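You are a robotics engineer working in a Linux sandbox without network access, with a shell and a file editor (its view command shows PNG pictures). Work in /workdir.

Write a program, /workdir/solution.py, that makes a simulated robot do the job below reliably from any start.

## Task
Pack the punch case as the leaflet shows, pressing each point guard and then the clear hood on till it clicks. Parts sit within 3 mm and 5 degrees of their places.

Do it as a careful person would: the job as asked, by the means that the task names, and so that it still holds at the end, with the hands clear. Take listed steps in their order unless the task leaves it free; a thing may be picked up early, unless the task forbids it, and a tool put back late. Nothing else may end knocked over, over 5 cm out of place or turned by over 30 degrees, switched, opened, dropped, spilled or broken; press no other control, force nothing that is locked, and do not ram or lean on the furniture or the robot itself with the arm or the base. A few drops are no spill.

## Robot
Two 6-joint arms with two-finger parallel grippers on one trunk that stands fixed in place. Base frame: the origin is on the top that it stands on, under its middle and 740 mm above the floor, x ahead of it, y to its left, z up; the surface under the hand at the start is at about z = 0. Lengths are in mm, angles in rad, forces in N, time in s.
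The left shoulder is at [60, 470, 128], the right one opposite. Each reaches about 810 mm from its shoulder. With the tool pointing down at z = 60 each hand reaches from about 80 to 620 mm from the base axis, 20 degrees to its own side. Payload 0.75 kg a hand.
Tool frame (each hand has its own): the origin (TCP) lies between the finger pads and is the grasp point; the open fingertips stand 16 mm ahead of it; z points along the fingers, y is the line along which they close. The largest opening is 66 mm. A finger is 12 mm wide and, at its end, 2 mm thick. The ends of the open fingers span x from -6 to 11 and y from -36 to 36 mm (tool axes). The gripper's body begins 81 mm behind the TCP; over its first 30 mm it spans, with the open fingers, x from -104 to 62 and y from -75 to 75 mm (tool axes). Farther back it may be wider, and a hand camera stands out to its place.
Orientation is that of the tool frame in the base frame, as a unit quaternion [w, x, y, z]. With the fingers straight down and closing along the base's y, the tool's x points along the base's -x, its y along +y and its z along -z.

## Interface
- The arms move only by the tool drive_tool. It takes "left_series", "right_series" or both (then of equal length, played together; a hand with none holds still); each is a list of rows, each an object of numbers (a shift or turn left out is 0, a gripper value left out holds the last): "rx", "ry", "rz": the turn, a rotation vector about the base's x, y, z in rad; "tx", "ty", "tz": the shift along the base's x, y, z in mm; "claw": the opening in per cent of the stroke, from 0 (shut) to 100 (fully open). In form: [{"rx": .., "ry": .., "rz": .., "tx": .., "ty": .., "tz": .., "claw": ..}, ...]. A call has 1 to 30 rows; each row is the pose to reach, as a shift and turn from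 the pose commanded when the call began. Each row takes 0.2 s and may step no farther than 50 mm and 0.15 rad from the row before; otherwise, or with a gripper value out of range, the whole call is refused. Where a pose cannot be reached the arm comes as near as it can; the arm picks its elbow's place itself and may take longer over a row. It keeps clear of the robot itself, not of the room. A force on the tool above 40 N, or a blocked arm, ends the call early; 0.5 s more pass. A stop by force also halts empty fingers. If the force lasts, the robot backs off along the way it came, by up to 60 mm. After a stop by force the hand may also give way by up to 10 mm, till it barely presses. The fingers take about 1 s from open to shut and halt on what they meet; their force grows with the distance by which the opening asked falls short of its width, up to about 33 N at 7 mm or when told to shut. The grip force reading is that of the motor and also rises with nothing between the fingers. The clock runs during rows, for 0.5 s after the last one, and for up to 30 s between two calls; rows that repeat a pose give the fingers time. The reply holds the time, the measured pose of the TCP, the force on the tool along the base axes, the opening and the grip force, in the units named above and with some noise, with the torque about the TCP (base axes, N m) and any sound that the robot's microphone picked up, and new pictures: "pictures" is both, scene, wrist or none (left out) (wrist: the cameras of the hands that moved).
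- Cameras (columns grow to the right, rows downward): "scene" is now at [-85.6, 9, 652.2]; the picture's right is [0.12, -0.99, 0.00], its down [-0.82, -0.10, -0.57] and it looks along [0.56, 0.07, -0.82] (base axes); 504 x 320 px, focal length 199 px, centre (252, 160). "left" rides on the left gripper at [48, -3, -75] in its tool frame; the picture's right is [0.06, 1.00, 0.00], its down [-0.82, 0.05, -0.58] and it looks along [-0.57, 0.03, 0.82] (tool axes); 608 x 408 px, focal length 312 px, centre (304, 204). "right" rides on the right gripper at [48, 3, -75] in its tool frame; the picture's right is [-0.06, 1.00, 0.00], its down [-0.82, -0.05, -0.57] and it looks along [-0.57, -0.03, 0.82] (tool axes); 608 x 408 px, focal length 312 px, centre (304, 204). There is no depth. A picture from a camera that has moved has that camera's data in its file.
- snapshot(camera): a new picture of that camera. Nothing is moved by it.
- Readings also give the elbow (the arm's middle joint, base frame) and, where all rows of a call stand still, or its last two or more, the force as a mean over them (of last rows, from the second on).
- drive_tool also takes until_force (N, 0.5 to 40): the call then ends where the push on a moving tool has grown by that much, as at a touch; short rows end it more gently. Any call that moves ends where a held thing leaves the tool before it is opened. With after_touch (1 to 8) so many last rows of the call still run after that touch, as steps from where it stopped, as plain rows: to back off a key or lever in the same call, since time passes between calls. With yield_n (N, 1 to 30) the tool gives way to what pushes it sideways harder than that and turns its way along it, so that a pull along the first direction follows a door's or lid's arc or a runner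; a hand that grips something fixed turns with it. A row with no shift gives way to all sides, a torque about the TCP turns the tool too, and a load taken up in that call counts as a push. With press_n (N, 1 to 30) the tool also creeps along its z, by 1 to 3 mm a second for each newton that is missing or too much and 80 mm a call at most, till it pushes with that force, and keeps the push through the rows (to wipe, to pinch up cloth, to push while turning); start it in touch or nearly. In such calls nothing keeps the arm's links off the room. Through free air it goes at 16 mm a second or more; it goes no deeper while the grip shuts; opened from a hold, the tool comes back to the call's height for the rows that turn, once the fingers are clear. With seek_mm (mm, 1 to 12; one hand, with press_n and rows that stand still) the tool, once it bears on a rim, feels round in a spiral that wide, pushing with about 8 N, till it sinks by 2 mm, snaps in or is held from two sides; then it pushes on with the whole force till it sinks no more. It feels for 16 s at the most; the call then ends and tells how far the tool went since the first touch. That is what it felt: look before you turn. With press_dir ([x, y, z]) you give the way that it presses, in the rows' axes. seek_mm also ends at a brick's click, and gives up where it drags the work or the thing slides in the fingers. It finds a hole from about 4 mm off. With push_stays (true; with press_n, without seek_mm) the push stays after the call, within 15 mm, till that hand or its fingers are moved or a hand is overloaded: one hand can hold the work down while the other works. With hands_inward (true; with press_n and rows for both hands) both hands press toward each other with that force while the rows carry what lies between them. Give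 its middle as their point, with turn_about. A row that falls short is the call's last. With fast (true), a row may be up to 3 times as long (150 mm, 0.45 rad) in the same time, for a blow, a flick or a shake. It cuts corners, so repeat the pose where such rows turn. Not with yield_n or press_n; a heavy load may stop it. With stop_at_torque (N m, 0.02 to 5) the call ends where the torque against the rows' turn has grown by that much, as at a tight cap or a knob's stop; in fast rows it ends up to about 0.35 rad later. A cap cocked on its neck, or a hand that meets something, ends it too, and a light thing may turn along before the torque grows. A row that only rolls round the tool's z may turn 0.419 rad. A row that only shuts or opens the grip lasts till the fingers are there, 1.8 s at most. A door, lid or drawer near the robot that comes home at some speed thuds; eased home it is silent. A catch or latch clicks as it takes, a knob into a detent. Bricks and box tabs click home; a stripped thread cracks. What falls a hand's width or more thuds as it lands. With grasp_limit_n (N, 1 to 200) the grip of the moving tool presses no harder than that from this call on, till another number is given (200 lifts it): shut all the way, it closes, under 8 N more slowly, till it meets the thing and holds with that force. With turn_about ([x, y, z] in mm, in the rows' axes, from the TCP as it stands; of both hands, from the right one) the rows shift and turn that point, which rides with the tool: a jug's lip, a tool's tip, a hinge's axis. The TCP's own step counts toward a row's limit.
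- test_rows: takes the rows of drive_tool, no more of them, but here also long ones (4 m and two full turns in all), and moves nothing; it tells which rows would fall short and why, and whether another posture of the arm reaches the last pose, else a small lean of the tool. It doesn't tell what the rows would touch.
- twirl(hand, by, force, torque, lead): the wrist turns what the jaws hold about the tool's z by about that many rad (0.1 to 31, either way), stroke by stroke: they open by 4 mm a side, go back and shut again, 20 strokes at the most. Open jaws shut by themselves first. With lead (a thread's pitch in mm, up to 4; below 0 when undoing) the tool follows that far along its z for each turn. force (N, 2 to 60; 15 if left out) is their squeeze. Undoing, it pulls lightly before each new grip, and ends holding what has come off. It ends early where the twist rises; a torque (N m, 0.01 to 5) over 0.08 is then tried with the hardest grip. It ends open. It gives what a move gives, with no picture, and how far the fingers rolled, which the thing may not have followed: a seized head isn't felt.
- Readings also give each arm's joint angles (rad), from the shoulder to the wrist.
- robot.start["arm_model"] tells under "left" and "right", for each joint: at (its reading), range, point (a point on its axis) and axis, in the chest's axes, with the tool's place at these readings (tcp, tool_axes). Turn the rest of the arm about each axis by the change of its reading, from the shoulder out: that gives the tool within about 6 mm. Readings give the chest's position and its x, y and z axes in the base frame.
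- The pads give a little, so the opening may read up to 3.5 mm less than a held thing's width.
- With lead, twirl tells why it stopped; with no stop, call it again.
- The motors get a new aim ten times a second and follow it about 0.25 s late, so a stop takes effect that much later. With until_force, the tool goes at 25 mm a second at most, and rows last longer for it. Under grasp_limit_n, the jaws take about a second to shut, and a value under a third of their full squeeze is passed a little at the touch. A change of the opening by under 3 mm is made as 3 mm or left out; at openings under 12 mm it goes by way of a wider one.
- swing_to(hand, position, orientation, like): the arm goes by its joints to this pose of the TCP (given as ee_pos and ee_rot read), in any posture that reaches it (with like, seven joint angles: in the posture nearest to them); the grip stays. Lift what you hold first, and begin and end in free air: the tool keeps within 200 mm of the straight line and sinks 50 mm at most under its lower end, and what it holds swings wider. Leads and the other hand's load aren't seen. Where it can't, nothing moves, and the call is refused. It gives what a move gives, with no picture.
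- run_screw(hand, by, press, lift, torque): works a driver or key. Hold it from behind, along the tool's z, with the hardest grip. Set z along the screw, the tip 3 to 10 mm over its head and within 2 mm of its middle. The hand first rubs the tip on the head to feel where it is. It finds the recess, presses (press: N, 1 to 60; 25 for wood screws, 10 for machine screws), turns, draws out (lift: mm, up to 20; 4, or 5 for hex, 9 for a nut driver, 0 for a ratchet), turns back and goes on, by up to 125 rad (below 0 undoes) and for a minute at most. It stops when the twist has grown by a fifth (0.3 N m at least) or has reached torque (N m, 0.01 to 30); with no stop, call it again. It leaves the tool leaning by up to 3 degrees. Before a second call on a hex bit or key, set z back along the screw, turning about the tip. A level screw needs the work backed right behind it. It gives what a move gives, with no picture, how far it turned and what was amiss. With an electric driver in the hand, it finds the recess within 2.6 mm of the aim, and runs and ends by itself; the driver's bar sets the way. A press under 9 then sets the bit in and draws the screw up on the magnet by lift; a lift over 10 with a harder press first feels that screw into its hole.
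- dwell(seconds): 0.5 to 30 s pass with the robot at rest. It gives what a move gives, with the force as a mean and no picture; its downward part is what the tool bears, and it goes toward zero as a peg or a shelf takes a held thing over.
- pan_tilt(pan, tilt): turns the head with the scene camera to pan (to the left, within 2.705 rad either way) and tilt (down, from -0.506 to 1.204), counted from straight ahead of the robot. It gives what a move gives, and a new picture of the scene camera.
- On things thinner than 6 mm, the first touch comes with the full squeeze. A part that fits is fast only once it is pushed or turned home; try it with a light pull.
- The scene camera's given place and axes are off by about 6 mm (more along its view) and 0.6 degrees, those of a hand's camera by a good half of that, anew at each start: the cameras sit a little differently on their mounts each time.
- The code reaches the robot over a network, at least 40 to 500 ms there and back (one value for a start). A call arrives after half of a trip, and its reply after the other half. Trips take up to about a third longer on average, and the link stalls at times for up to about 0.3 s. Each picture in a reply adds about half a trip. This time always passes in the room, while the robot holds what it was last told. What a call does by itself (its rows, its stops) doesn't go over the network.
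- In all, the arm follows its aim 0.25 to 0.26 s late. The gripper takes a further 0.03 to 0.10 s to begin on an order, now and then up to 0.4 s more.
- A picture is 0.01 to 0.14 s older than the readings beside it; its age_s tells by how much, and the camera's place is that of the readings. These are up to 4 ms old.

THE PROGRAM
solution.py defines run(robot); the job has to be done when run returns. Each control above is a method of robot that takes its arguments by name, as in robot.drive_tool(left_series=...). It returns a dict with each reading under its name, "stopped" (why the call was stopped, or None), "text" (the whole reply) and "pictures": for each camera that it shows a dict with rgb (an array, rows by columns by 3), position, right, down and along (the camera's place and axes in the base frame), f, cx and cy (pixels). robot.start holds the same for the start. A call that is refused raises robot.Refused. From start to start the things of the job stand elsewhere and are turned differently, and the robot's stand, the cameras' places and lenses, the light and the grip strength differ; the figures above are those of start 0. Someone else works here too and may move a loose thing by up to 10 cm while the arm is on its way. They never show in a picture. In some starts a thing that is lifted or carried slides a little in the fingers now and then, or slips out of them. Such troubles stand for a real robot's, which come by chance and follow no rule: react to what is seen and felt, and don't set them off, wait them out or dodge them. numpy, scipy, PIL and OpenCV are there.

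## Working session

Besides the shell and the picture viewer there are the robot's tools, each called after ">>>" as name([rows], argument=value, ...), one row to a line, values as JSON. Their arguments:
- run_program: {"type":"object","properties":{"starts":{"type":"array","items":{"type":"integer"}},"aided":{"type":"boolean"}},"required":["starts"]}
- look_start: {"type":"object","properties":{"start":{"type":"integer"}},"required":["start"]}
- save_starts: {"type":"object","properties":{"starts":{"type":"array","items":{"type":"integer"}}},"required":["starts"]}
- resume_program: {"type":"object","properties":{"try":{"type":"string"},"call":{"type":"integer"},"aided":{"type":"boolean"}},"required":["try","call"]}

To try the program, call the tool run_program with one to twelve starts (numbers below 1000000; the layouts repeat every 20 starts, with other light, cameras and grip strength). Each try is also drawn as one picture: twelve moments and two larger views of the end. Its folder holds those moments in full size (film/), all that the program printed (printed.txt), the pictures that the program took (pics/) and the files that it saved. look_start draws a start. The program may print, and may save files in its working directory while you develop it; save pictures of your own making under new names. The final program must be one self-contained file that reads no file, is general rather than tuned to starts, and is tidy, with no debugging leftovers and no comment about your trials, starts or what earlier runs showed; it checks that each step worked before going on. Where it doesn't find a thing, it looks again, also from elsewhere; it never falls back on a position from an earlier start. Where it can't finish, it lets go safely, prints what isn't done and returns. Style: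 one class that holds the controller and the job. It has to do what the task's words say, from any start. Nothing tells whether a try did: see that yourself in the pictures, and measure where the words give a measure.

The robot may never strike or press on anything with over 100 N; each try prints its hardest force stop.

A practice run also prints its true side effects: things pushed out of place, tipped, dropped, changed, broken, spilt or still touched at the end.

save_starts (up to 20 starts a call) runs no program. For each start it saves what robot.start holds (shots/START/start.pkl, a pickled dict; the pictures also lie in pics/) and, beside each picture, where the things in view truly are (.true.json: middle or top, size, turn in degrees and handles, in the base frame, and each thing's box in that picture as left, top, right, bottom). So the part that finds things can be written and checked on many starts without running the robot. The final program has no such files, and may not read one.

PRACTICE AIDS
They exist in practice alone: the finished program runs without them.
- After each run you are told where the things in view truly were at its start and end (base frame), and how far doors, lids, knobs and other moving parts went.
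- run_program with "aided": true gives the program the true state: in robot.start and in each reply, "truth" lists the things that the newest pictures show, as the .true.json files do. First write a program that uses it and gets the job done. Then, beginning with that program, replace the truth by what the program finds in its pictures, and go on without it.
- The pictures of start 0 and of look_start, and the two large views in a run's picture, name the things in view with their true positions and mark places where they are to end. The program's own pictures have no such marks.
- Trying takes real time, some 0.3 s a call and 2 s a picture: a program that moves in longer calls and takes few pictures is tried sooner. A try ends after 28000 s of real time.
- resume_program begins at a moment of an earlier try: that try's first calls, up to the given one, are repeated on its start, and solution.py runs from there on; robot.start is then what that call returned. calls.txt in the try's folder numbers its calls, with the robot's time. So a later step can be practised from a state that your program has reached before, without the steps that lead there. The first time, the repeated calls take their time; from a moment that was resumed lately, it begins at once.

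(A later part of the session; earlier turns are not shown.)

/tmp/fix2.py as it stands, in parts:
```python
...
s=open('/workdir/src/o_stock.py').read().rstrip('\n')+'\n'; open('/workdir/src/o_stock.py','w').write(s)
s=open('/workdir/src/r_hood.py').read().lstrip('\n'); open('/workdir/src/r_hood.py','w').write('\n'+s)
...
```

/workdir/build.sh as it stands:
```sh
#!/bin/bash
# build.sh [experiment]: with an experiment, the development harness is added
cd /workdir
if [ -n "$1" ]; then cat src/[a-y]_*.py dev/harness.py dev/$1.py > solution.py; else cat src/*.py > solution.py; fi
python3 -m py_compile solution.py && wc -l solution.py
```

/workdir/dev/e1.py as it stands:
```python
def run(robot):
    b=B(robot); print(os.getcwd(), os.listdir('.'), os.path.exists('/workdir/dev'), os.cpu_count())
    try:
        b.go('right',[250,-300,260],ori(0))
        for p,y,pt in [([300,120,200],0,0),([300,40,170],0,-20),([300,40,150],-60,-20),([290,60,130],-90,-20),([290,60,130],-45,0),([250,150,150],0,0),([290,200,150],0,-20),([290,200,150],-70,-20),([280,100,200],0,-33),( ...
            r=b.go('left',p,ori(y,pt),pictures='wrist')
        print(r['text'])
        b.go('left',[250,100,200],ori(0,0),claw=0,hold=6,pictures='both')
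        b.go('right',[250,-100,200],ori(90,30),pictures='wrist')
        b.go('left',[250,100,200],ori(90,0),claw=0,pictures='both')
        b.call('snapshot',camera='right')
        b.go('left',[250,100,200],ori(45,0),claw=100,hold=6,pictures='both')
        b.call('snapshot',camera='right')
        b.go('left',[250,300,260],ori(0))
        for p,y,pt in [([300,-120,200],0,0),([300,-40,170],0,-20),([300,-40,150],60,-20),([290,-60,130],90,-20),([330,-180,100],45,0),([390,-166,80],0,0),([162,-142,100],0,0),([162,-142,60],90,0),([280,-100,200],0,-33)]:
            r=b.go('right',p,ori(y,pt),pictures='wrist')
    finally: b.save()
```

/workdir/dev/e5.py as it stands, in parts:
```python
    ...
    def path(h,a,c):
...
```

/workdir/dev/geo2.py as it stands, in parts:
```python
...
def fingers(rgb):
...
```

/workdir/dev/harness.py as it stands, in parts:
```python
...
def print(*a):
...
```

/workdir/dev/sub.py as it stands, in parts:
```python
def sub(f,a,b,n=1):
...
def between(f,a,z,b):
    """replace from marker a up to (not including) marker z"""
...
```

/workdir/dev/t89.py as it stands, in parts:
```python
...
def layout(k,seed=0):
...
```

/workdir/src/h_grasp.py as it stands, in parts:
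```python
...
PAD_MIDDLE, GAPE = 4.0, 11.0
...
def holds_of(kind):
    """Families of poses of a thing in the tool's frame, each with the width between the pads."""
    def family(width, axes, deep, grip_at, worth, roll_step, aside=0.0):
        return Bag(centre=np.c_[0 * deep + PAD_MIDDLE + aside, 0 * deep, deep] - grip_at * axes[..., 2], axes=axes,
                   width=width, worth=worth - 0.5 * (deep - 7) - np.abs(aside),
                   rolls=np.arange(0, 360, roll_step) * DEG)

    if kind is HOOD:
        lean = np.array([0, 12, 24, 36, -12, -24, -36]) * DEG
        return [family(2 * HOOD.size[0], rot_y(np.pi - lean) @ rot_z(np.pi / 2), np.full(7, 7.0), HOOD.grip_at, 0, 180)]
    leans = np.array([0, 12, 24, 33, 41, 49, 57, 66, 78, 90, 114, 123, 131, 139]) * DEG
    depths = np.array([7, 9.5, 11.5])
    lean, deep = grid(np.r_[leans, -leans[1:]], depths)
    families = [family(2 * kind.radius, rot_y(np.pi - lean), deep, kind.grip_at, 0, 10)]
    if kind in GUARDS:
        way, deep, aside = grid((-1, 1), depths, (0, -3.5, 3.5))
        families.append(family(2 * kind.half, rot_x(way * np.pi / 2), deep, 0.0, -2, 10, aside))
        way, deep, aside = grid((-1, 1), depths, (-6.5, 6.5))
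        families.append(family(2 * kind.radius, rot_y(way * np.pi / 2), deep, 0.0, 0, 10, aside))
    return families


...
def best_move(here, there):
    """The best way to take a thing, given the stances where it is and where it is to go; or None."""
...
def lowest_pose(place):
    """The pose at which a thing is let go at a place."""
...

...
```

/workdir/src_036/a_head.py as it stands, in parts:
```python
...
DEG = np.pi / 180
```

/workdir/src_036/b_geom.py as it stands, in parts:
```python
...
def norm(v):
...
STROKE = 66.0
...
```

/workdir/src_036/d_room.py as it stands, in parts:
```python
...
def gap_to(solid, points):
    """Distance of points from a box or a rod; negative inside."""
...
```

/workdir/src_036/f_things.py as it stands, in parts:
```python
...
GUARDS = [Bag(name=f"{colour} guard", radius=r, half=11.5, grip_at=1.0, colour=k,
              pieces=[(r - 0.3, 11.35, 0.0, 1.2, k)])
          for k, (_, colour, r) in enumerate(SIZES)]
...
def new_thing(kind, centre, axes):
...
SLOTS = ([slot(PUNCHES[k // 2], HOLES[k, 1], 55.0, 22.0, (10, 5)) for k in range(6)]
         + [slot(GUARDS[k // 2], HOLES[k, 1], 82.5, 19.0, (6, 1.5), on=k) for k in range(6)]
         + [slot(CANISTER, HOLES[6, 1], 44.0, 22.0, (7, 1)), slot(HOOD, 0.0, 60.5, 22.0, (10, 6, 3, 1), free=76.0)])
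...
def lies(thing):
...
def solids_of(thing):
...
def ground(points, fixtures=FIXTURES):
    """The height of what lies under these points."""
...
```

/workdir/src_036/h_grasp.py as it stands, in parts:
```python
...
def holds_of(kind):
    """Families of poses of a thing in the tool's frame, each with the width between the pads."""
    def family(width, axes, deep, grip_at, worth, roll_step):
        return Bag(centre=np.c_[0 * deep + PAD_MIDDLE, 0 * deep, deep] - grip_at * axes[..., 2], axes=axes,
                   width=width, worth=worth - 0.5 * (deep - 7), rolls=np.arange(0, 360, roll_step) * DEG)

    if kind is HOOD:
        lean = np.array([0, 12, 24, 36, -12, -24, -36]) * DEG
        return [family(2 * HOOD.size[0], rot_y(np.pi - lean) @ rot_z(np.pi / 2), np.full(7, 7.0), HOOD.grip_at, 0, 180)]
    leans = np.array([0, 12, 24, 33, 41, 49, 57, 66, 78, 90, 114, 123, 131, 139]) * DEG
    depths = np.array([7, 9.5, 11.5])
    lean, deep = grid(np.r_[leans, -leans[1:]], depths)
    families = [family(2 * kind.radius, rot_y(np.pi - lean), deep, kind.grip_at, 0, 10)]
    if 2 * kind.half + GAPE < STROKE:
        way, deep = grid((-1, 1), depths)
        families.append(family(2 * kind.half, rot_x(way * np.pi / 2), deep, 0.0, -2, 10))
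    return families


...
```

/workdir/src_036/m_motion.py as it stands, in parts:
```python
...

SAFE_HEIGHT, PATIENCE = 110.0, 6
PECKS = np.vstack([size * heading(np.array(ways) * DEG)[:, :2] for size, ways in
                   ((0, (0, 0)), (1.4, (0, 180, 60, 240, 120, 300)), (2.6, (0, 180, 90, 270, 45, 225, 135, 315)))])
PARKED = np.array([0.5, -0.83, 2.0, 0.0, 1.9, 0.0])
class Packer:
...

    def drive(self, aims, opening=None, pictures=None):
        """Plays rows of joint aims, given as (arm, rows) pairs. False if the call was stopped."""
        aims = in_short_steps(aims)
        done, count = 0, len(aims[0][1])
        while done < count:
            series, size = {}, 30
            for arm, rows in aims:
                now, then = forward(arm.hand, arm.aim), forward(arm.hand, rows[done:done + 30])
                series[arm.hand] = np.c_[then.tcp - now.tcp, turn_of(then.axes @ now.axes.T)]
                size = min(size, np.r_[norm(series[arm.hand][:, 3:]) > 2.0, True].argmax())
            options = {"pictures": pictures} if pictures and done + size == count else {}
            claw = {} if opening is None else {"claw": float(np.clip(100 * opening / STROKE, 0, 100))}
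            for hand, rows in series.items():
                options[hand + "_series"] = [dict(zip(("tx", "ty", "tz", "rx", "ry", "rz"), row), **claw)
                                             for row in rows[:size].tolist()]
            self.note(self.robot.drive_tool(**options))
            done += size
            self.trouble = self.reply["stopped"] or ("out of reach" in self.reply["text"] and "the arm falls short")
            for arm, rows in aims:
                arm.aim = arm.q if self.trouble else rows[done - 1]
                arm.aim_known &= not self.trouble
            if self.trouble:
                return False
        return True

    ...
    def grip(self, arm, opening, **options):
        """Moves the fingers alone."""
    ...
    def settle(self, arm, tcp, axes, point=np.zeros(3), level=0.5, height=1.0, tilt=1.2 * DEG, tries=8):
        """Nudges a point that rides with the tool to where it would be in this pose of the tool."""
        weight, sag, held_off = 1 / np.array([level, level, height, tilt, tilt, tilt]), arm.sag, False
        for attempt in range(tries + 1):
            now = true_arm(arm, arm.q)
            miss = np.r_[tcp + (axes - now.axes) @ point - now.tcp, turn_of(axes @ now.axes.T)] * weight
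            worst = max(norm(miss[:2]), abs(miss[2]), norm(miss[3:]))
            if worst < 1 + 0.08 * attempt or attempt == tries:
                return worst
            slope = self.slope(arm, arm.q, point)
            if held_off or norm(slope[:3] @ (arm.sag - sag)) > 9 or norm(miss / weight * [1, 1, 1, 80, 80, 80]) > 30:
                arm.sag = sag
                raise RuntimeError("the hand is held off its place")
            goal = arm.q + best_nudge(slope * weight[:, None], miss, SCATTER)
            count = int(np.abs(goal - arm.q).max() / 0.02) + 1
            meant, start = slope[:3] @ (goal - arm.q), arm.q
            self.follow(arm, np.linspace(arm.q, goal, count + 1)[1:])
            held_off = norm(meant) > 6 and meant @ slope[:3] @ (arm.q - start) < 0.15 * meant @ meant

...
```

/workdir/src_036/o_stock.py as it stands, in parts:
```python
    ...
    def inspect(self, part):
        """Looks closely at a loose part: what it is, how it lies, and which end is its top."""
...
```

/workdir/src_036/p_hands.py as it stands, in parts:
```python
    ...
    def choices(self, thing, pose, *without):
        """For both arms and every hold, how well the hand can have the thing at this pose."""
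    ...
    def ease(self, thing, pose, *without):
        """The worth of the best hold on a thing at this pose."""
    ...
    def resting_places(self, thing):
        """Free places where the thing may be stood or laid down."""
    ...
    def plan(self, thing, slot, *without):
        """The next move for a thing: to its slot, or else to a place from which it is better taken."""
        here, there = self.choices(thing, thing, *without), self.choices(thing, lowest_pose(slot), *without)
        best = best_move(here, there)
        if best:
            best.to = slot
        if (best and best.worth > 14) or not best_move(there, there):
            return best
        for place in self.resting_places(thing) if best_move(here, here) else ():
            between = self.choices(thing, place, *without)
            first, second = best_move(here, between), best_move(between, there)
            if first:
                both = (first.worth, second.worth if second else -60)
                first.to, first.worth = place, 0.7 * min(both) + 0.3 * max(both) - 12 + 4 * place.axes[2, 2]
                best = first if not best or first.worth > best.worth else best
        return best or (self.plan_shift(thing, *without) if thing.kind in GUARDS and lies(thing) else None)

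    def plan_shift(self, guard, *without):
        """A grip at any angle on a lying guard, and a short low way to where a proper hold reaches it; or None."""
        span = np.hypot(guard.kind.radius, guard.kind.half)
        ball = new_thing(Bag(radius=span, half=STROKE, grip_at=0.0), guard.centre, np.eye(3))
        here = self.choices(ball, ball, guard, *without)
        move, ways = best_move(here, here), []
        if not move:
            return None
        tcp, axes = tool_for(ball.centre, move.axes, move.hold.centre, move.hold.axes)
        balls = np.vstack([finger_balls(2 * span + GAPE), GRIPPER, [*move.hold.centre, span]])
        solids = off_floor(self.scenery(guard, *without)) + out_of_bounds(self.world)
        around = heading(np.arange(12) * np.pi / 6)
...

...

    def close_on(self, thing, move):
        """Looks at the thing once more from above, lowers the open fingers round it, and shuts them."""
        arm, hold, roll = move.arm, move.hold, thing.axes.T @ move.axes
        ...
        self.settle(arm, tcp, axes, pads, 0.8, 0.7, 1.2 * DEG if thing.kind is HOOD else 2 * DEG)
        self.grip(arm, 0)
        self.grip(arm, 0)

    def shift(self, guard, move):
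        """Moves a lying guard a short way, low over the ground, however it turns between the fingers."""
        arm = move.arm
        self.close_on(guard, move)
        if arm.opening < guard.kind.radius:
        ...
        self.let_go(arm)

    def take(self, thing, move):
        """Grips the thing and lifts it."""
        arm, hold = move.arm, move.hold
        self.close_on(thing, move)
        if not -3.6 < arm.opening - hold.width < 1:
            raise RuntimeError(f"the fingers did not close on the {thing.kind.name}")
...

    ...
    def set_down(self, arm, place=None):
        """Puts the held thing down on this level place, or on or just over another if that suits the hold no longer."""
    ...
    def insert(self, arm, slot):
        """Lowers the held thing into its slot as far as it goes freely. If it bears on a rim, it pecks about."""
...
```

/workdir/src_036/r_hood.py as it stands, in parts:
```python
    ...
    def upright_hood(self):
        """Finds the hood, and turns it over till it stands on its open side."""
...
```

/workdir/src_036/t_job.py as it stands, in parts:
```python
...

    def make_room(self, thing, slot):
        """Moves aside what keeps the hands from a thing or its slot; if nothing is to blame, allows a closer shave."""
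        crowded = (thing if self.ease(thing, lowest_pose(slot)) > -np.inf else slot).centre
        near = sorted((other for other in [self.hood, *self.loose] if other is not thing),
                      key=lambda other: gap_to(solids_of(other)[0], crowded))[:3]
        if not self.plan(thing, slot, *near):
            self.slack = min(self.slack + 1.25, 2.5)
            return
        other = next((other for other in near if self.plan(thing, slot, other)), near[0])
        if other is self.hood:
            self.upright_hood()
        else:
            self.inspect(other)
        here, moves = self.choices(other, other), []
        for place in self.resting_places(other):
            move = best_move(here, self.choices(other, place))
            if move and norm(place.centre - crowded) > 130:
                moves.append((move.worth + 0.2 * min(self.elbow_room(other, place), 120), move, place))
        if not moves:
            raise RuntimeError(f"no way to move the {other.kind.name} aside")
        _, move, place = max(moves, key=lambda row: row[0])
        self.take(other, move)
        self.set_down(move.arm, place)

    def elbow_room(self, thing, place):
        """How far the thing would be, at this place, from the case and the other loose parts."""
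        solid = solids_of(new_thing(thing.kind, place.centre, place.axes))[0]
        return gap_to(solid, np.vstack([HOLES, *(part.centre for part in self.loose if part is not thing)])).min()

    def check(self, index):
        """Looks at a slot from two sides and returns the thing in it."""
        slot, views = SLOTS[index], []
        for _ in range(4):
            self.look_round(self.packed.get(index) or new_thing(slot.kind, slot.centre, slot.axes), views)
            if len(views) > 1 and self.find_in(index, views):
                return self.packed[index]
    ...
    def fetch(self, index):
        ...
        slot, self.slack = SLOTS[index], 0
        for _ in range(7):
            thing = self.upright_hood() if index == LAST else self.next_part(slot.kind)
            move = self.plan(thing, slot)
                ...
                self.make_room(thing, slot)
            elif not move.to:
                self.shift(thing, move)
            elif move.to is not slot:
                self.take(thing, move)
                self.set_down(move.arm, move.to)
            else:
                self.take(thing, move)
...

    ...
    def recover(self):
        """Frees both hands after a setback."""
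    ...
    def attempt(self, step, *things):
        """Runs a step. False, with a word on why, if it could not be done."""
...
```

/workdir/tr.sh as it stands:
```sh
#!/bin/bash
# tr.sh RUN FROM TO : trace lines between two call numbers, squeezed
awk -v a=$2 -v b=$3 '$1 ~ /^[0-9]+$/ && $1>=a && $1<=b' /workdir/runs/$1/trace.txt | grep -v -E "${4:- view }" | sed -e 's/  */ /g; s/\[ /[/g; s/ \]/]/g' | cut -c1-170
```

```bash
cd /workdir; cat > /tmp/ed.py <<'E'
import sys; sys.path.insert(0,'/workdir/dev')
from sub import *
sub('src/h_grasp.py','    if kind in GUARDS:\n','    if 2 * kind.half + GAPE < STROKE:\n')
sub('src/h_grasp.py','''        return Bag(centre=np.c_[0 * deep + PAD_MIDDLE + aside, 0 * deep, deep] - grip_at * axes[..., 2], axes=axes,
                   width=width, worth=worth - 0.5 * (deep - 7) - np.abs(aside),
                   rolls=np.arange(0, 360, roll_step) * DEG)
''','''        return Bag(centre=np.c_[0 * deep + PAD_MIDDLE + aside, 0 * deep, deep] - grip_at * axes[..., 2], axes=axes,
                   worth=worth - 0.5 * (deep - 7) - 2 * np.abs(aside), rolls=np.arange(0, 360, roll_step) * DEG,
                   width=width)
''')
sub('src/m_motion.py','def drive(self, aims, opening=None, pictures=None):','def drive(self, aims, opening=None, pictures=None, **limits):')
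sub('src/m_motion.py','self.robot.drive_tool(**options)','self.robot.drive_tool(**options, **limits)')
sub('src/m_motion.py','held_off = norm(meant) > 6 and','held_off = norm(meant) > 8 and')
sub('src/p_hands.py','''    def close_on(self, thing, move):
        """Looks at the thing once more from above, lowers the open fingers round it, and shuts them."""''','''    def close_on(self, thing, move, squeeze):
        """Looks at the thing once more from above, lowers the open fingers round it, and shuts them so hard."""''')
sub('src/p_hands.py','''        self.grip(arm, 0)
        self.grip(arm, 0)
''','''        self.grip(arm, 0, grasp_limit_n=squeeze)
        self.grip(arm, 0)
''')
sub('src/p_hands.py','''        """Moves a lying guard a short way, low over the ground, however it turns between the fingers."""
        arm = move.arm
        self.close_on(guard, move)''','''        """Moves a lying guard a short way, low over the ground. It may sit askew, so the grip is a light one."""
        arm = move.arm
        self.close_on(guard, move, LIGHT_GRIP)''')
sub('src/p_hands.py','        self.close_on(thing, move)\n','        self.close_on(thing, move, FULL_GRIP)\n')
sub('src/m_motion.py','SAFE_HEIGHT, PATIENCE = 110.0, 6\n','SAFE_HEIGHT, PATIENCE = 110.0, 6\nLIGHT_GRIP, FULL_GRIP = 8, 200\n')
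E
python3 /tmp/ed.py
cat > dev/t99.py <<'E'
from t89 import *
for k in range(int(sys.argv[1]),int(sys.argv[2])):
    for seed in range(2):
        p=layout(k,seed);out=[]
        for t in sorted(p.loose,key=lambda t:t.kind.colour):
            slot=SLOTS[6+2*t.kind.colour];m=p.plan(t,slot)
            off=m and m.to and (m.hold.centre-[PAD_MIDDLE,0,0])[0]
            out.append('%s(%d,%d) %s'%(t.kind.name[0],*t.centre[:2],m and ('D' if m.to is slot else 'V' if m.to else 'S')+'%.0f'%m.worth+(' OFF%.1f'%off if off and abs(off)>2 else '')))
            p.loose=[o for o in p.loose if o is not t]
        print(k,*out,flush=True)
E
cd dev; (timeout 560 python3 t99.py 0 10 > /tmp/a.txt &  timeout 560 python3 t99.py 10 20 > /tmp/b.txt; wait); cat /tmp/a.txt /tmp/b.txt
```

```text
0 r(-136,-48) D18 y(-128,-152) V15 y(108,-176) D23 g(34,-273) D35 g(38,-189) D35
0 r(-136,-48) D18 y(-128,-152) V15 y(108,-176) D22 g(34,-273) D35 g(38,-189) D35
1 r(-97,-352) V-46 r(-61,128) V15 y(-91,-220) D19 y(27,-174) V16 g(59,-282) D35 g(96,-135) D34
1 r(-97,-352) V-46 r(-61,128) V15 y(-91,-220) D19 y(27,-174) V16 g(59,-282) D35 g(96,-135) D34
2 r(-95,-187) D21 r(-38,-307) V3 OFF3.5 y(-83,63) D20 y(67,-211) D19 g(54,-71) D29 g(72,-265) D35
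2 r(-95,-187) D20 r(-38,-307) V3 OFF3.5 y(-83,63) D20 y(67,-211) D19 g(54,-71) D29 g(72,-265) D35
3 r(-78,-48) D18 r(-55,-89) V16 y(-82,-299) V9 OFF6.5 y(168,24) None g(122,-307) D20 g(141,-192) D33
3 r(-78,-48) D18 r(-55,-89) V16 y(-82,-299) V9 OFF6.5 y(168,24) None g(122,-307) D20 g(141,-192) D33
4 r(-138,-126) V14 r(-99,-55) V15 y(-92,-210) D22 y(75,-165) V16 g(-19,-213) D35 g(139,-237) D35
4 r(-138,-126) V14 r(-99,-55) V15 y(-92,-210) D22 y(75,-165) V16 g(-19,-213) D35 g(139,-237) D35
5 y(-136,-49) V15 y(33,-194) D19 g(-10,-222) D35 g(47,-308) D25
5 y(-136,-49) V15 y(33,-194) D19 g(-10,-222) D35 g(47,-308) D25
6 r(-88,-106) D14 y(-133,-90) V13 y(73,-103) D25 g(44,-281) D35 g(71,51) D35
6 r(-88,-106) V16 y(-133,-90) V13 y(73,-103) D25 g(44,-281) D35 g(71,51) D35
7 r(-135,44) D15 r(-104,-268) D20 y(-53,-193) D26 y(179,-123) V10 g(10,-260) D35 g(65,-62) D34
7 r(-135,44) D15 r(-104,-268) D20 y(-53,-193) D26 y(179,-123) V10 g(10,-260) D35 g(65,-62) D34
8 r(-128,-153) D15 r(-102,-38) D23 y(-69,7) D15 y(56,-59) S19 g(3,-217) D35 g(93,-243) D35
8 r(-128,-153) D15 r(-102,-38) D23 y(-69,7) D15 y(56,-59) S19 g(3,-217) D35 g(93,-243) D35
9 r(-106,28) V14 r(-82,-165) V12 y(-54,-29) V15 y(180,-135) V3 g(-32,-158) D35 g(64,-135) D35
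9 r(-106,28) V14 r(-82,-165) V12 y(-54,-29) V15 y(180,-135) V3 g(-32,-158) D35 g(64,-135) D35
10 r(-75,-172) D25 y(-131,-186) V16 y(56,-14) S19 g(32,-262) D35 g(149,-140) D35
10 r(-75,-172) D25 y(-131,-186) V16 y(56,-14) S19 g(32,-262) D35 g(149,-140) D35
11 r(-133,-277) V14 r(-83,67) D24 y(-55,-51) V15 y(110,-29) D22 g(16,-210) D35 g(166,-292) D26
11 r(-133,-277) V14 r(-83,67) D25 y(-55,-51) V15 y(110,-29) D22 g(16,-210) D35 g(166,-292) D26
12 r(-151,-234) V18 r(-129,-164) V-44 y(-135,-75) V13 y(98,-212) D21 g(-7,-178) D35 g(111,-254) D35
12 r(-151,-234) V18 r(-129,-164) V-44 y(-135,-75) V13 y(98,-212) D21 g(-7,-178) D35 g(111,-254) D35
13 r(-130,99) V14 r(-90,-125) V15 y(-69,-95) V16 y(68,-174) D24 g(64,-266) D35 g(163,-113) D23
13 r(-130,99) V14 r(-90,-125) V15 y(-69,-95) V16 y(68,-174) D24 g(64,-266) D35 g(163,-113) D23
14 r(-137,-263) D15 r(-74,-58) D16 y(-97,-103) D25 y(143,-205) D21 g(-41,-258) D35 g(38,-194) D35
14 r(-137,-263) D14 r(-74,-58) D16 y(-97,-103) D25 y(143,-205) D21 g(-41,-258) D35 g(38,-194) D35
15 r(-107,-286) D20 r(-51,62) D19 y(-74,24) D25 y(121,-218) D22 g(51,-182) D35 g(66,-331) V16
15 r(-107,-286) D19 r(-51,62) D19 y(-74,24) D25 y(121,-218) D22 g(51,-182) D35 g(66,-331) V16
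16 r(-143,-63) D24 y(-126,55) V6 OFF3.5 y(62,-210) D26 g(-27,-165) D35 g(40,-262) D35
16 r(-143,-63) D24 y(-126,55) V6 OFF3.5 y(62,-210) D26 g(-27,-165) D35 g(40,-262) D35
17 y(-108,-145) D26 y(42,-210) D25 g(58,-277) D35 g(162,-151) D28
17 y(-108,-145) D26 y(42,-210) D25 g(58,-277) D35 g(162,-151) D28
18 r(-89,136) D26 r(-83,-203) D18 y(-92,-54) D26 y(166,-38) None g(31,-208) D35 g(99,-256) D35
18 r(-89,136) D26 r(-83,-203) D18 y(-92,-54) D26 y(166,-38) None g(31,-208) D35 g(99,-256) D35
19 r(-71,153) D24 r(-55,-5) D18 y(-143,-269) D26 y(54,-65) V10 OFF3.5 g(44,-138) D35 g(139,-243) D35
19 r(-71,153) D24 r(-55,-5) D18 y(-143,-269) D26 y(54,-65) V10 OFF3.5 g(44,-138) D35 g(139,-243) D35
```

```bash
cd /workdir; grep -H "shift'" runs/03[3-6]_*/trace.txt | grep -v start86 | cut -c1-170; cat > /tmp/ed.py <<'E'
import sys; sys.path.insert(0,'/workdir/dev')
from sub import *
between('src/t_job.py','    def make_room(','    def elbow_room','''    def make_room(self, thing, slot):
        """Moves aside what keeps the hands from a thing or its slot; failing that, allows a closer shave."""
        crowded = (thing if self.ease(thing, lowest_pose(slot)) > -np.inf else slot).centre
        near = sorted((other for other in [self.hood, *self.loose] if other is not thing),
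                      key=lambda other: gap_to(solids_of(other)[0], crowded))[:3]
        to_blame = (other for other in near if self.plan(thing, slot, other))
        if not (self.plan(thing, slot, *near) and self.move_aside(next(to_blame, near[0]), crowded)):
            self.slack = min(self.slack + 1.25, 2.5)

    def move_aside(self, thing, crowded):
        """Takes a thing to a free place far from a point, or at least shifts it. False if no hand can."""
        if thing is not self.hood:
            self.inspect(thing)
        elif self.upright_hood() is not thing:
            return True
        here, moves = self.choices(thing, thing), []
        for place in self.resting_places(thing):
            move = best_move(here, self.choices(thing, place))
            if move and norm(place.centre - crowded) > 130:
                move.to, move.worth = place, move.worth + 0.2 * min(self.elbow_room(thing, place), 120)
                moves.append(move)
        move = max(moves, key=lambda move: move.worth, default=None) or self.plan_shift(thing)
        if move:
            self.relocate(thing, move)
        return bool(move)

    def relocate(self, thing, move):
        """Takes a thing to the free place that the move names, or shifts it if it names none."""
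        if move.to:
            self.take(thing, move)
            self.set_down(move.arm, move.to)
        else:
            self.shift(thing, move)

''')
sub('src/t_job.py','''            elif not move.to:
                self.shift(thing, move)
            elif move.to is not slot:
                self.take(thing, move)
                self.set_down(move.arm, move.to)
''','''            elif move.to is not slot:
                self.relocate(thing, move)
''')
sub('src/t_job.py','for _ in range(7):\n            thing = self.upright_hood() if','for _ in range(9):\n            thing = self.upright_hood() if')
sub('src/p_hands.py','''        return best or (self.plan_shift(thing, *without) if thing.kind in GUARDS and lies(thing) else None)
''','''        return best or self.plan_shift(thing, *without)
''')
sub('src/p_hands.py','''        span = np.hypot(guard.kind.radius, guard.kind.half)
''','''        if not (guard.kind in GUARDS and lies(guard)):
            return None
        span = np.hypot(guard.kind.radius, guard.kind.half)
''')
E
python3 /tmp/ed.py; ./build.sh x_one; awk 'length>120' src/*.py; sed -n 300,322p runs/036_start86/calls.txt | cut -c1-140
```

```text
runs/033_start42/trace.txt:250 MOVE red guard right w30 lean -78 wd 27 ('shift', array([ -0.  , -35.  ,   0.12]))
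runs/033_start56/trace.txt:558 MOVE yellow guard left w30 lean 90 wd 29 ('shift', array([-17.5 ,  30.31,  -0.07]))
runs/035_start56/trace.txt:398 MOVE yellow guard left w29 lean 90 wd 29 ('shift', array([-17.5 ,  30.31,  -0.06]))
runs/035_start68/trace.txt:285 MOVE red guard right w32 lean 102 wd 27 ('shift', array([-17.5 , -30.31,  -0.33]))
runs/035_start76/trace.txt:347 MOVE yellow guard left w30 lean 90 wd 29 ('shift', array([-17.5 ,  30.31,  -0.37]))
runs/036_start82/trace.txt:289 MOVE red guard right w30 lean -78 wd 27 ('shift', array([ 30.31, -17.5 ,   0.15]))
runs/036_start88/trace.txt:338 MOVE red guard right w32 lean 102 wd 27 ('shift', array([-30.31, -17.5 ,  -0.14]))
2554 solution.py
300 1096.2 s drive_tool
301 1101.3 s drive_tool
302 1106.8 s drive_tool
303 1112.4 s drive_tool
304 1142.1 s drive_tool
305 1145.5 s drive_tool
306 1155.0 s drive_tool
307 1157.4 s drive_tool
308 1162.6 s drive_tool
309 1164.3 s drive_tool
310 1165.9 s drive_tool
311 1167.9 s drive_tool
312 1169.6 s drive_tool
313 1171.2 s drive_tool
314 1172.8 s drive_tool
315 1174.3 s drive_tool
316 1175.5 s drive_tool
317 1177.4 s drive_tool
318 1178.6 s drive_tool
319 1180.0 s drive_tool
320 1183.0 s drive_tool
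321 1189.2 s drive_tool
322 1190.0 s swing_to
```

```bash
cd /workdir; cat > dev/x_two.py <<'E'
def experiment(p):
    p.packed = {k: new_thing(s.kind, s.centre, s.axes) for k, s in enumerate(SLOTS[:7])}; p.done = set(range(7))
    while 9 not in p.done and p.setbacks < 3:
        p.setbacks = 0 if p.attempt(p.advance) else p.setbacks + 1
        if p.setbacks: p.recover()
E
./build.sh x_two
```

```text
2554 solution.py
```

>>> resume_program(try="036_start86", call=350)

```text
start 86: the program ran to its end; ended at 2341 s after 267 calls; force stops 0; side effects: none; picture: runs/037_start86/film.png
truly, at the start (base frame, mm): small order punch middle [164.0, 117.0, 48.0], turned -90.0 degrees; small order punch middle [216.0, 165.0, 48.0], turned -90.0 degrees; medium order punch middle [164.0, 213.0, 48.0], turned -90.0 degrees; medium order punch middle [216.0, 117.0, 48.0], turned -90.0 degrees; large order punch middle [328.0, 4.0, 47.0], turned -50.0 degrees; large order punch middle [200.0, 260.0, 35.0], turned 119.0 degrees; silica gel canister middle [321.0, -63.0, 36.0], turned 162.0 degrees; red point guard middle [54.0, -89.0, 7.0], turned -100.0 degrees; red point guard middle [102.0, -146.0, 19.0], turned 162.0 degrees; yellow point guard middle [57.0, -130.0, 8.0], turned -136.0 degrees; yellow point guard middle [263.0, -143.0, 20.0], turned -153.0 degrees; green point guard middle [234.0, -321.0, 24.0], turned 101.0 degrees; green point guard middle [261.0, 11.0, 24.0], turned 12.0 degrees; clear case hood middle [323.0, 178.0, 38.0], turned 93.0 degrees; punch case leaflet middle [475.0, -40.0, 133.0], turned -90.0 degrees; case foot middle [190.0, -40.0, 27.0], turned -90.0 degrees
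truly, at the end (base frame, mm): small order punch middle [189.0, 46.0, 55.0], turned -80.0 degrees; small order punch middle [190.0, 18.0, 55.0], turned -88.0 degrees; medium order punch middle [190.0, -41.0, 55.0], turned -100.0 degrees; medium order punch middle [190.0, -12.0, 55.0], turned -101.0 degrees; large order punch middle [190.0, -69.0, 55.0], turned -39.0 degrees; large order punch middle [190.0, -99.0, 55.0], turned 41.0 degrees; silica gel canister middle [321.0, -63.0, 36.0], turned 162.0 degrees; red point guard middle [190.0, 18.0, 83.0], turned -111.0 degrees; red point guard middle [189.0, 46.0, 83.0], turned -9.0 degrees; yellow point guard middle [190.0, -41.0, 83.0], turned 27.0 degrees; yellow point guard middle [190.0, -12.0, 83.0], turned -91.0 degrees; green point guard middle [234.0, -321.0, 24.0], turned 101.0 degrees; green point guard middle [261.0, 11.0, 24.0], turned 12.0 degrees; clear case hood middle [323.0, 178.0, 38.0], turned 93.0 degrees; case foot middle [190.0, -40.0, 27.0], turned -90.0 degrees; punch case board middle [210.0, -40.0, 11.0], turned -90.0 degrees
```

```bash
cd /workdir; ./tr.sh 037_start86 30 300 " view | tip | IN | settle" | cut -c1-150
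```

```text
35 stock leaflet [266. -0. 136.] [0.5 -0. 0.9] 0.87
35 stock hood [133. 220. 37.] [1. 0.1 0.] 0.98
35 stock yellow guard [72. -102. 21.] [0.2 1. -0.] 0.94
35 stock green guard [71. 52. 23.] [-0. -0. 1.] 0.92
35 stock green guard [44. -280. 23.] [0. 0. 1.] 0.92
35 stock yellow guard [-123. -99. 9.] [0.7 0.7 -0.] 0.83
35 stock red guard [-117. -65. 8.] [-0.1 1. 0.] 0.86
35 stock canister [131. -23. 36.] [0. 0. 1.] 0.85
35 === slot 7
40 inspected red guard [-117.4 -65.17 7.31] [0.07 -1. -0.] 0.89 [-0.12 -0.11] [1.2 0.58]
40 MOVE red guard None
40 MOVE red guard None
47 inspected red guard [-117.43 -65.09 7.36] [0.07 -1. -0.] 0.85 [-0.12 -0.08] [1.43 0.56]
47 MOVE red guard None
47 MOVE red guard right w6 lean 180 wd 23 ('via', array([90., -200., 19.]), array([-1., 0., 0.]))
47 MOVE red guard right w6 lean 180 wd 23 ('via', array([90., -200., 19.]), array([-1., 0., 0.]))
48 inspected yellow guard [-123.43 -99.26 8.82] [0.73 0.68 -0.] 0.92 [0.42 0.] [1.48 0.]
53 grip 0 -> 15.5 32.7
54 grip 0 -> 15.5 33.5
55 hold n1 False d [0. 0. 0.] turn [0. 0. 0.] sup 0.92/96 open 15.5
57 hold n1 False d [0. 0. 0.] turn [0. 0. 0.] sup 0.92/96 open 15.5
61 hold n2 False d [0.1 -0.1 0.2] turn [-0. 0.1 -0.] sup 0.73/26 open 15.5
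65 lower 6.3 foot [110.22 -337.93 8.45] tilt 90.8 F [-2.5, -2.2, 3.3]
67 grip 28.0 -> 28.5 0.0
75 inspected red guard [-117.41 -65.13 7.38] [0.07 -1. -0.] 0.83 [-0.17 -0.06] [6.07 0.62]
75 MOVE red guard right w6 lean 180 wd 23 ('via', array([90., -200., 19.]), array([-1., 0., 0.]))
82 grip 0 -> 22.0 32.8
83 grip 0 -> 22.0 33.5
84 hold n1 False d [0. 0. 0.] turn [0. 0. 0.] sup 0.81/181 open 22.0
88 hold n1 False d [0. 0. 0.] turn [0. 0. 0.] sup 0.81/181 open 22.0
91 hold n2 False d [0.1 -0.3 -0.5] turn [-0. -0. 0.] sup 0.69/37 open 22.0
94 lower 6.6 foot [100.39 -201.06 19.31] tilt 89.1 F [-6.3, -7.6, 0.5]
96 grip 34.0 -> 34.0 0.1
100 inspected red guard [89.67 -201.5 19.07] [-1. 0.01 -0.] 0.90 [1.27 -0.05] [2.62 3.01]
100 MOVE red guard right w26 lean 33 wd 14 direct
107 grip 0 -> 12.5 33.2
108 grip 0 -> 12.5 32.8
109 hold n1 False d [0. 0. 0.] turn [0. 0. 0.] sup 0.89/96 open 12.5
112 hold n1 False d [0. 0. 0.] turn [0. 0. 0.] sup 0.89/96 open 12.5
116 hold n2 False d [0.9 -0.1 -0.4] turn [0. 0.1 0.] sup 0.72/23 open 12.5
118 lower 10.0 foot [-0.59 56.42 82.07] tilt 0.9 F [0.3, 0.8, -1.0]
120 sunk [-0.12 -0.74 1.29] tilt 0.1 [1.8, 4.0, -0.5]
122 grip 25.0 -> 25.5 0.0
132 touch [0.12 58.54 95.] 1 [0.3 58.97 95.27]
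135 TEXT heard: snap
140 === slot 8
141 inspected yellow guard [71.51 -102.45 20.38] [0.18 0.98 -0.] 0.93 [0.94 0.] [4.62 0.]
141 MOVE yellow guard right w16 lean -90 wd 17 ('via', array([100. , -150. , 20.5]), array([-0., -1., 0.]))
146 grip 0 -> 15.5 32.6
147 grip 0 -> 15.5 32.7
148 hold n1 False d [0. 0. 0.] turn [0. 0. 0.] sup 0.93/96 open 15.5
150 hold n1 False d [0. 0. 0.] turn [0. 0. 0.] sup 0.93/96 open 15.5
153 hold n2 False d [0.3 0. -0.3] turn [0. 0. -0.] sup 0.83/29 open 15.5
157 lower 6.9 foot [99.87 -138.7 21.82] tilt 89.5 F [-2.1, -0.2, -2.1]
159 grip 28.0 -> 27.5 0.1
164 inspected yellow guard [99.76 -150.95 20.49] [0.01 -1. -0.] 0.90 [-0.12 0.73] [5.33 4.01]
164 MOVE yellow guard right w25 lean 33 wd 17 direct
173 grip 0 -> 15.5 32.8
174 grip 0 -> 15.5 32.9
175 hold n1 False d [0. 0. 0.] turn [0. 0. 0.] sup 0.89/96 open 15.5
178 hold n1 True d [3.4 0. -7.6] turn [0. -5. 0.] sup 0.00/0 open 15.5
181 hold n2 False d [0.7 -0.1 -0.7] turn [-0.1 0.1 -0.] sup 0.73/27 open 15.5
184 hold n2 False d [0.2 -0. -0.3] turn [0. 0. 0.] sup 0.73/22 open 15.5
193 lower 10.5 foot [-0.66 29.03 84.03] tilt 0.7 F [2.8, 5.5, 0.4]
195 sunk [0.74 -0.31 3.05] tilt 0.2 [0.5, 0.1, -2.9]
197 grip 28.0 -> 28.5 0.0
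208 touch [0.19 28.63 95.03] 1 [-0.59 27.52 96.27]
211 TEXT heard: snap
216 === slot 9
220 inspected yellow guard [119.14 -330.91 8.59] [0.71 0.7 0.] 0.77 [0.55 -0.06] [4.26 3.32]
220 MOVE yellow guard right w21 lean 66 wd 17 direct
227 grip 0 -> 15.2 33.2
228 grip 0 -> 15.5 33.0
229 hold n1 False d [0. 0. 0.] turn [0. 0. 0.] sup 0.82/96 open 15.5
231 hold n1 False d [0. 0. 0.] turn [0. 0. 0.] sup 0.82/96 open 15.5
235 hold n2 False d [0.4 -0.1 0.] turn [-0. -0.2 -0.1] sup 0.68/26 open 15.5
244 lower 9.6 foot [-1.38 -0.41 82.75] tilt 1.0 F [1.6, 2.9, -2.0]
246 sunk [0.24 -0.78 2.73] tilt 0.3 [3.8, 3.5, -4.2]
248 grip 28.0 -> 27.5 0.0
258 touch [0.07 0.27 95.1] 1 [0.02 -0.26 95.]
261 TEXT heard: snap
266 real 568 cpu 198
```

>>> resume_program(try="036_start86", call=303)

```text
start 86: the program ran to its end; ended at 1997 s after 251 calls; force stops 0; side effects: none; picture: runs/038_start86/film.png
truly, at the start (base frame, mm): small order punch middle [164.0, 117.0, 48.0], turned -90.0 degrees; small order punch middle [216.0, 165.0, 48.0], turned -90.0 degrees; medium order punch middle [164.0, 213.0, 48.0], turned -90.0 degrees; medium order punch middle [216.0, 117.0, 48.0], turned -90.0 degrees; large order punch middle [328.0, 4.0, 47.0], turned -50.0 degrees; large order punch middle [200.0, 260.0, 35.0], turned 119.0 degrees; silica gel canister middle [321.0, -63.0, 36.0], turned 162.0 degrees; red point guard middle [54.0, -89.0, 7.0], turned -100.0 degrees; red point guard middle [102.0, -146.0, 19.0], turned 162.0 degrees; yellow point guard middle [57.0, -130.0, 8.0], turned -136.0 degrees; yellow point guard middle [263.0, -143.0, 20.0], turned -153.0 degrees; green point guard middle [234.0, -321.0, 24.0], turned 101.0 degrees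; green point guard middle [261.0, 11.0, 24.0], turned 12.0 degrees; clear case hood middle [323.0, 178.0, 38.0], turned 93.0 degrees; punch case leaflet middle [475.0, -40.0, 133.0], turned -90.0 degrees; case foot middle [190.0, -40.0, 27.0], turned -90.0 degrees
truly, at the end (base frame, mm): small order punch middle [189.0, 46.0, 55.0], turned -80.0 degrees; small order punch middle [190.0, 18.0, 55.0], turned -89.0 degrees; medium order punch middle [189.0, -41.0, 55.0], turned -100.0 degrees; medium order punch middle [189.0, -12.0, 55.0], turned -101.0 degrees; large order punch middle [190.0, -69.0, 55.0], turned -39.0 degrees; large order punch middle [190.0, -99.0, 55.0], turned 41.0 degrees; silica gel canister middle [321.0, -63.0, 36.0], turned 162.0 degrees; red point guard middle [190.0, 18.0, 83.0], turned -122.0 degrees; red point guard middle [189.0, 46.0, 83.0], turned -9.0 degrees; yellow point guard middle [189.0, -41.0, 83.0], turned -89.0 degrees; yellow point guard middle [189.0, -12.0, 83.0], turned -92.0 degrees; green point guard middle [234.0, -321.0, 24.0], turned 101.0 degrees; green point guard middle [261.0, 11.0, 24.0], turned 12.0 degrees; clear case hood middle [323.0, 178.0, 38.0], turned 93.0 degrees; case foot middle [190.0, -40.0, 27.0], turned -90.0 degrees; punch case board middle [210.0, -40.0, 11.0], turned -90.0 degrees
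```

```bash
cd /workdir; ./tr.sh 038_start86 35 110 " view | tip | IN | stock " | cut -c1-150
```

```text
35 inspected red guard [-182.99 -65.37 7.36] [-0.95 -0.32 -0.] 0.82 [0. 1.27] [0. 2.43]
35 MOVE red guard right w32 lean 102 wd 27 ('shift', array([17.5 , -30.31, -0.36]))
39 settle 0.20 [0.26 0.12 0.54]
45 settle 1.06 [0.85 -0. 0.03]
46 grip 0 -> 24.5 8.6
47 grip 0 -> 24.5 8.8
51 lower 4.7 foot [-155.7 -94.11 7.85] tilt 89.7 F [-1.1, -1.5, -0.2]
53 grip 37.92582403567252 -> 38.5 0.1
58 inspected red guard [-166.44 -97.5 7.22] [-0.95 -0.31 -0.] 0.81 [0. 1.11] [0. 1.2]
58 MOVE red guard right w11 lean 90 wd 14 ('via', array([90., -200., 19.]), array([-1., 0., 0.]))
61 settle 0.43 [0.55 0.32 0.28]
63 settle 0.99 [-0.61 0.51 0.37]
64 grip 0 -> 12.5 33.0
65 grip 0 -> 12.5 32.6
66 hold n1 False d [0. 0. 0.] turn [0. 0. 0.] sup 0.83/93 open 12.5
67 hold n1 False d [0. 0. 0.] turn [0. 0. 0.] sup 0.83/93 open 12.5
71 hold n2 False d [0.1 -0.1 -0.2] turn [-0. -0.1 -0.] sup 0.65/27 open 12.5
75 settle 0.21 [0.04 0.09 0.14]
76 lower 6.4 foot [100.27 -201.26 18.5] tilt 89.2 F [0.1, -1.2, -1.5]
78 grip 25.0 -> 24.5 0.2
82 inspected red guard [89.11 -201.02 18.79] [-1. 0. -0.] 0.89 [-0.05 1.06] [3.47 2.29]
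82 MOVE red guard right w17 lean 66 wd 14 direct
86 settle 1.05 [-0.32 -1.55 -0.24]
90 settle 1.18 [0.81 0.49 0.56]
91 grip 0 -> 12.5 32.3
92 grip 0 -> 12.5 33.0
93 hold n1 False d [0. 0. 0.] turn [0. 0. 0.] sup 0.91/96 open 12.5
97 hold n1 True d [-2.2 -0. 4.1] turn [-0. -12.4 -0.] sup 0.70/10 open 12.5
99 hold n2 False d [0.1 0. -0.6] turn [0. -0.1 0.] sup 0.83/27 open 12.5
102 hold n2 False d [-0.3 0. 0.] turn [0. -0.3 0.] sup 0.70/26 open 12.5
104 settle 0.80 [0.18 0.22 0.08]
105 lower 10.9 foot [-0.19 57.39 83.12] tilt 0.8 F [-7.6, -11.6, 0.7]
107 sunk [0.61 1.73 3.07] tilt 0.3 [0.7, 2.3, 0.5]
109 grip 25.0 -> 24.5 0.0
```

```bash
cd /workdir; cp -r src src_039; ./build.sh x_all
```

```text
2551 solution.py
```

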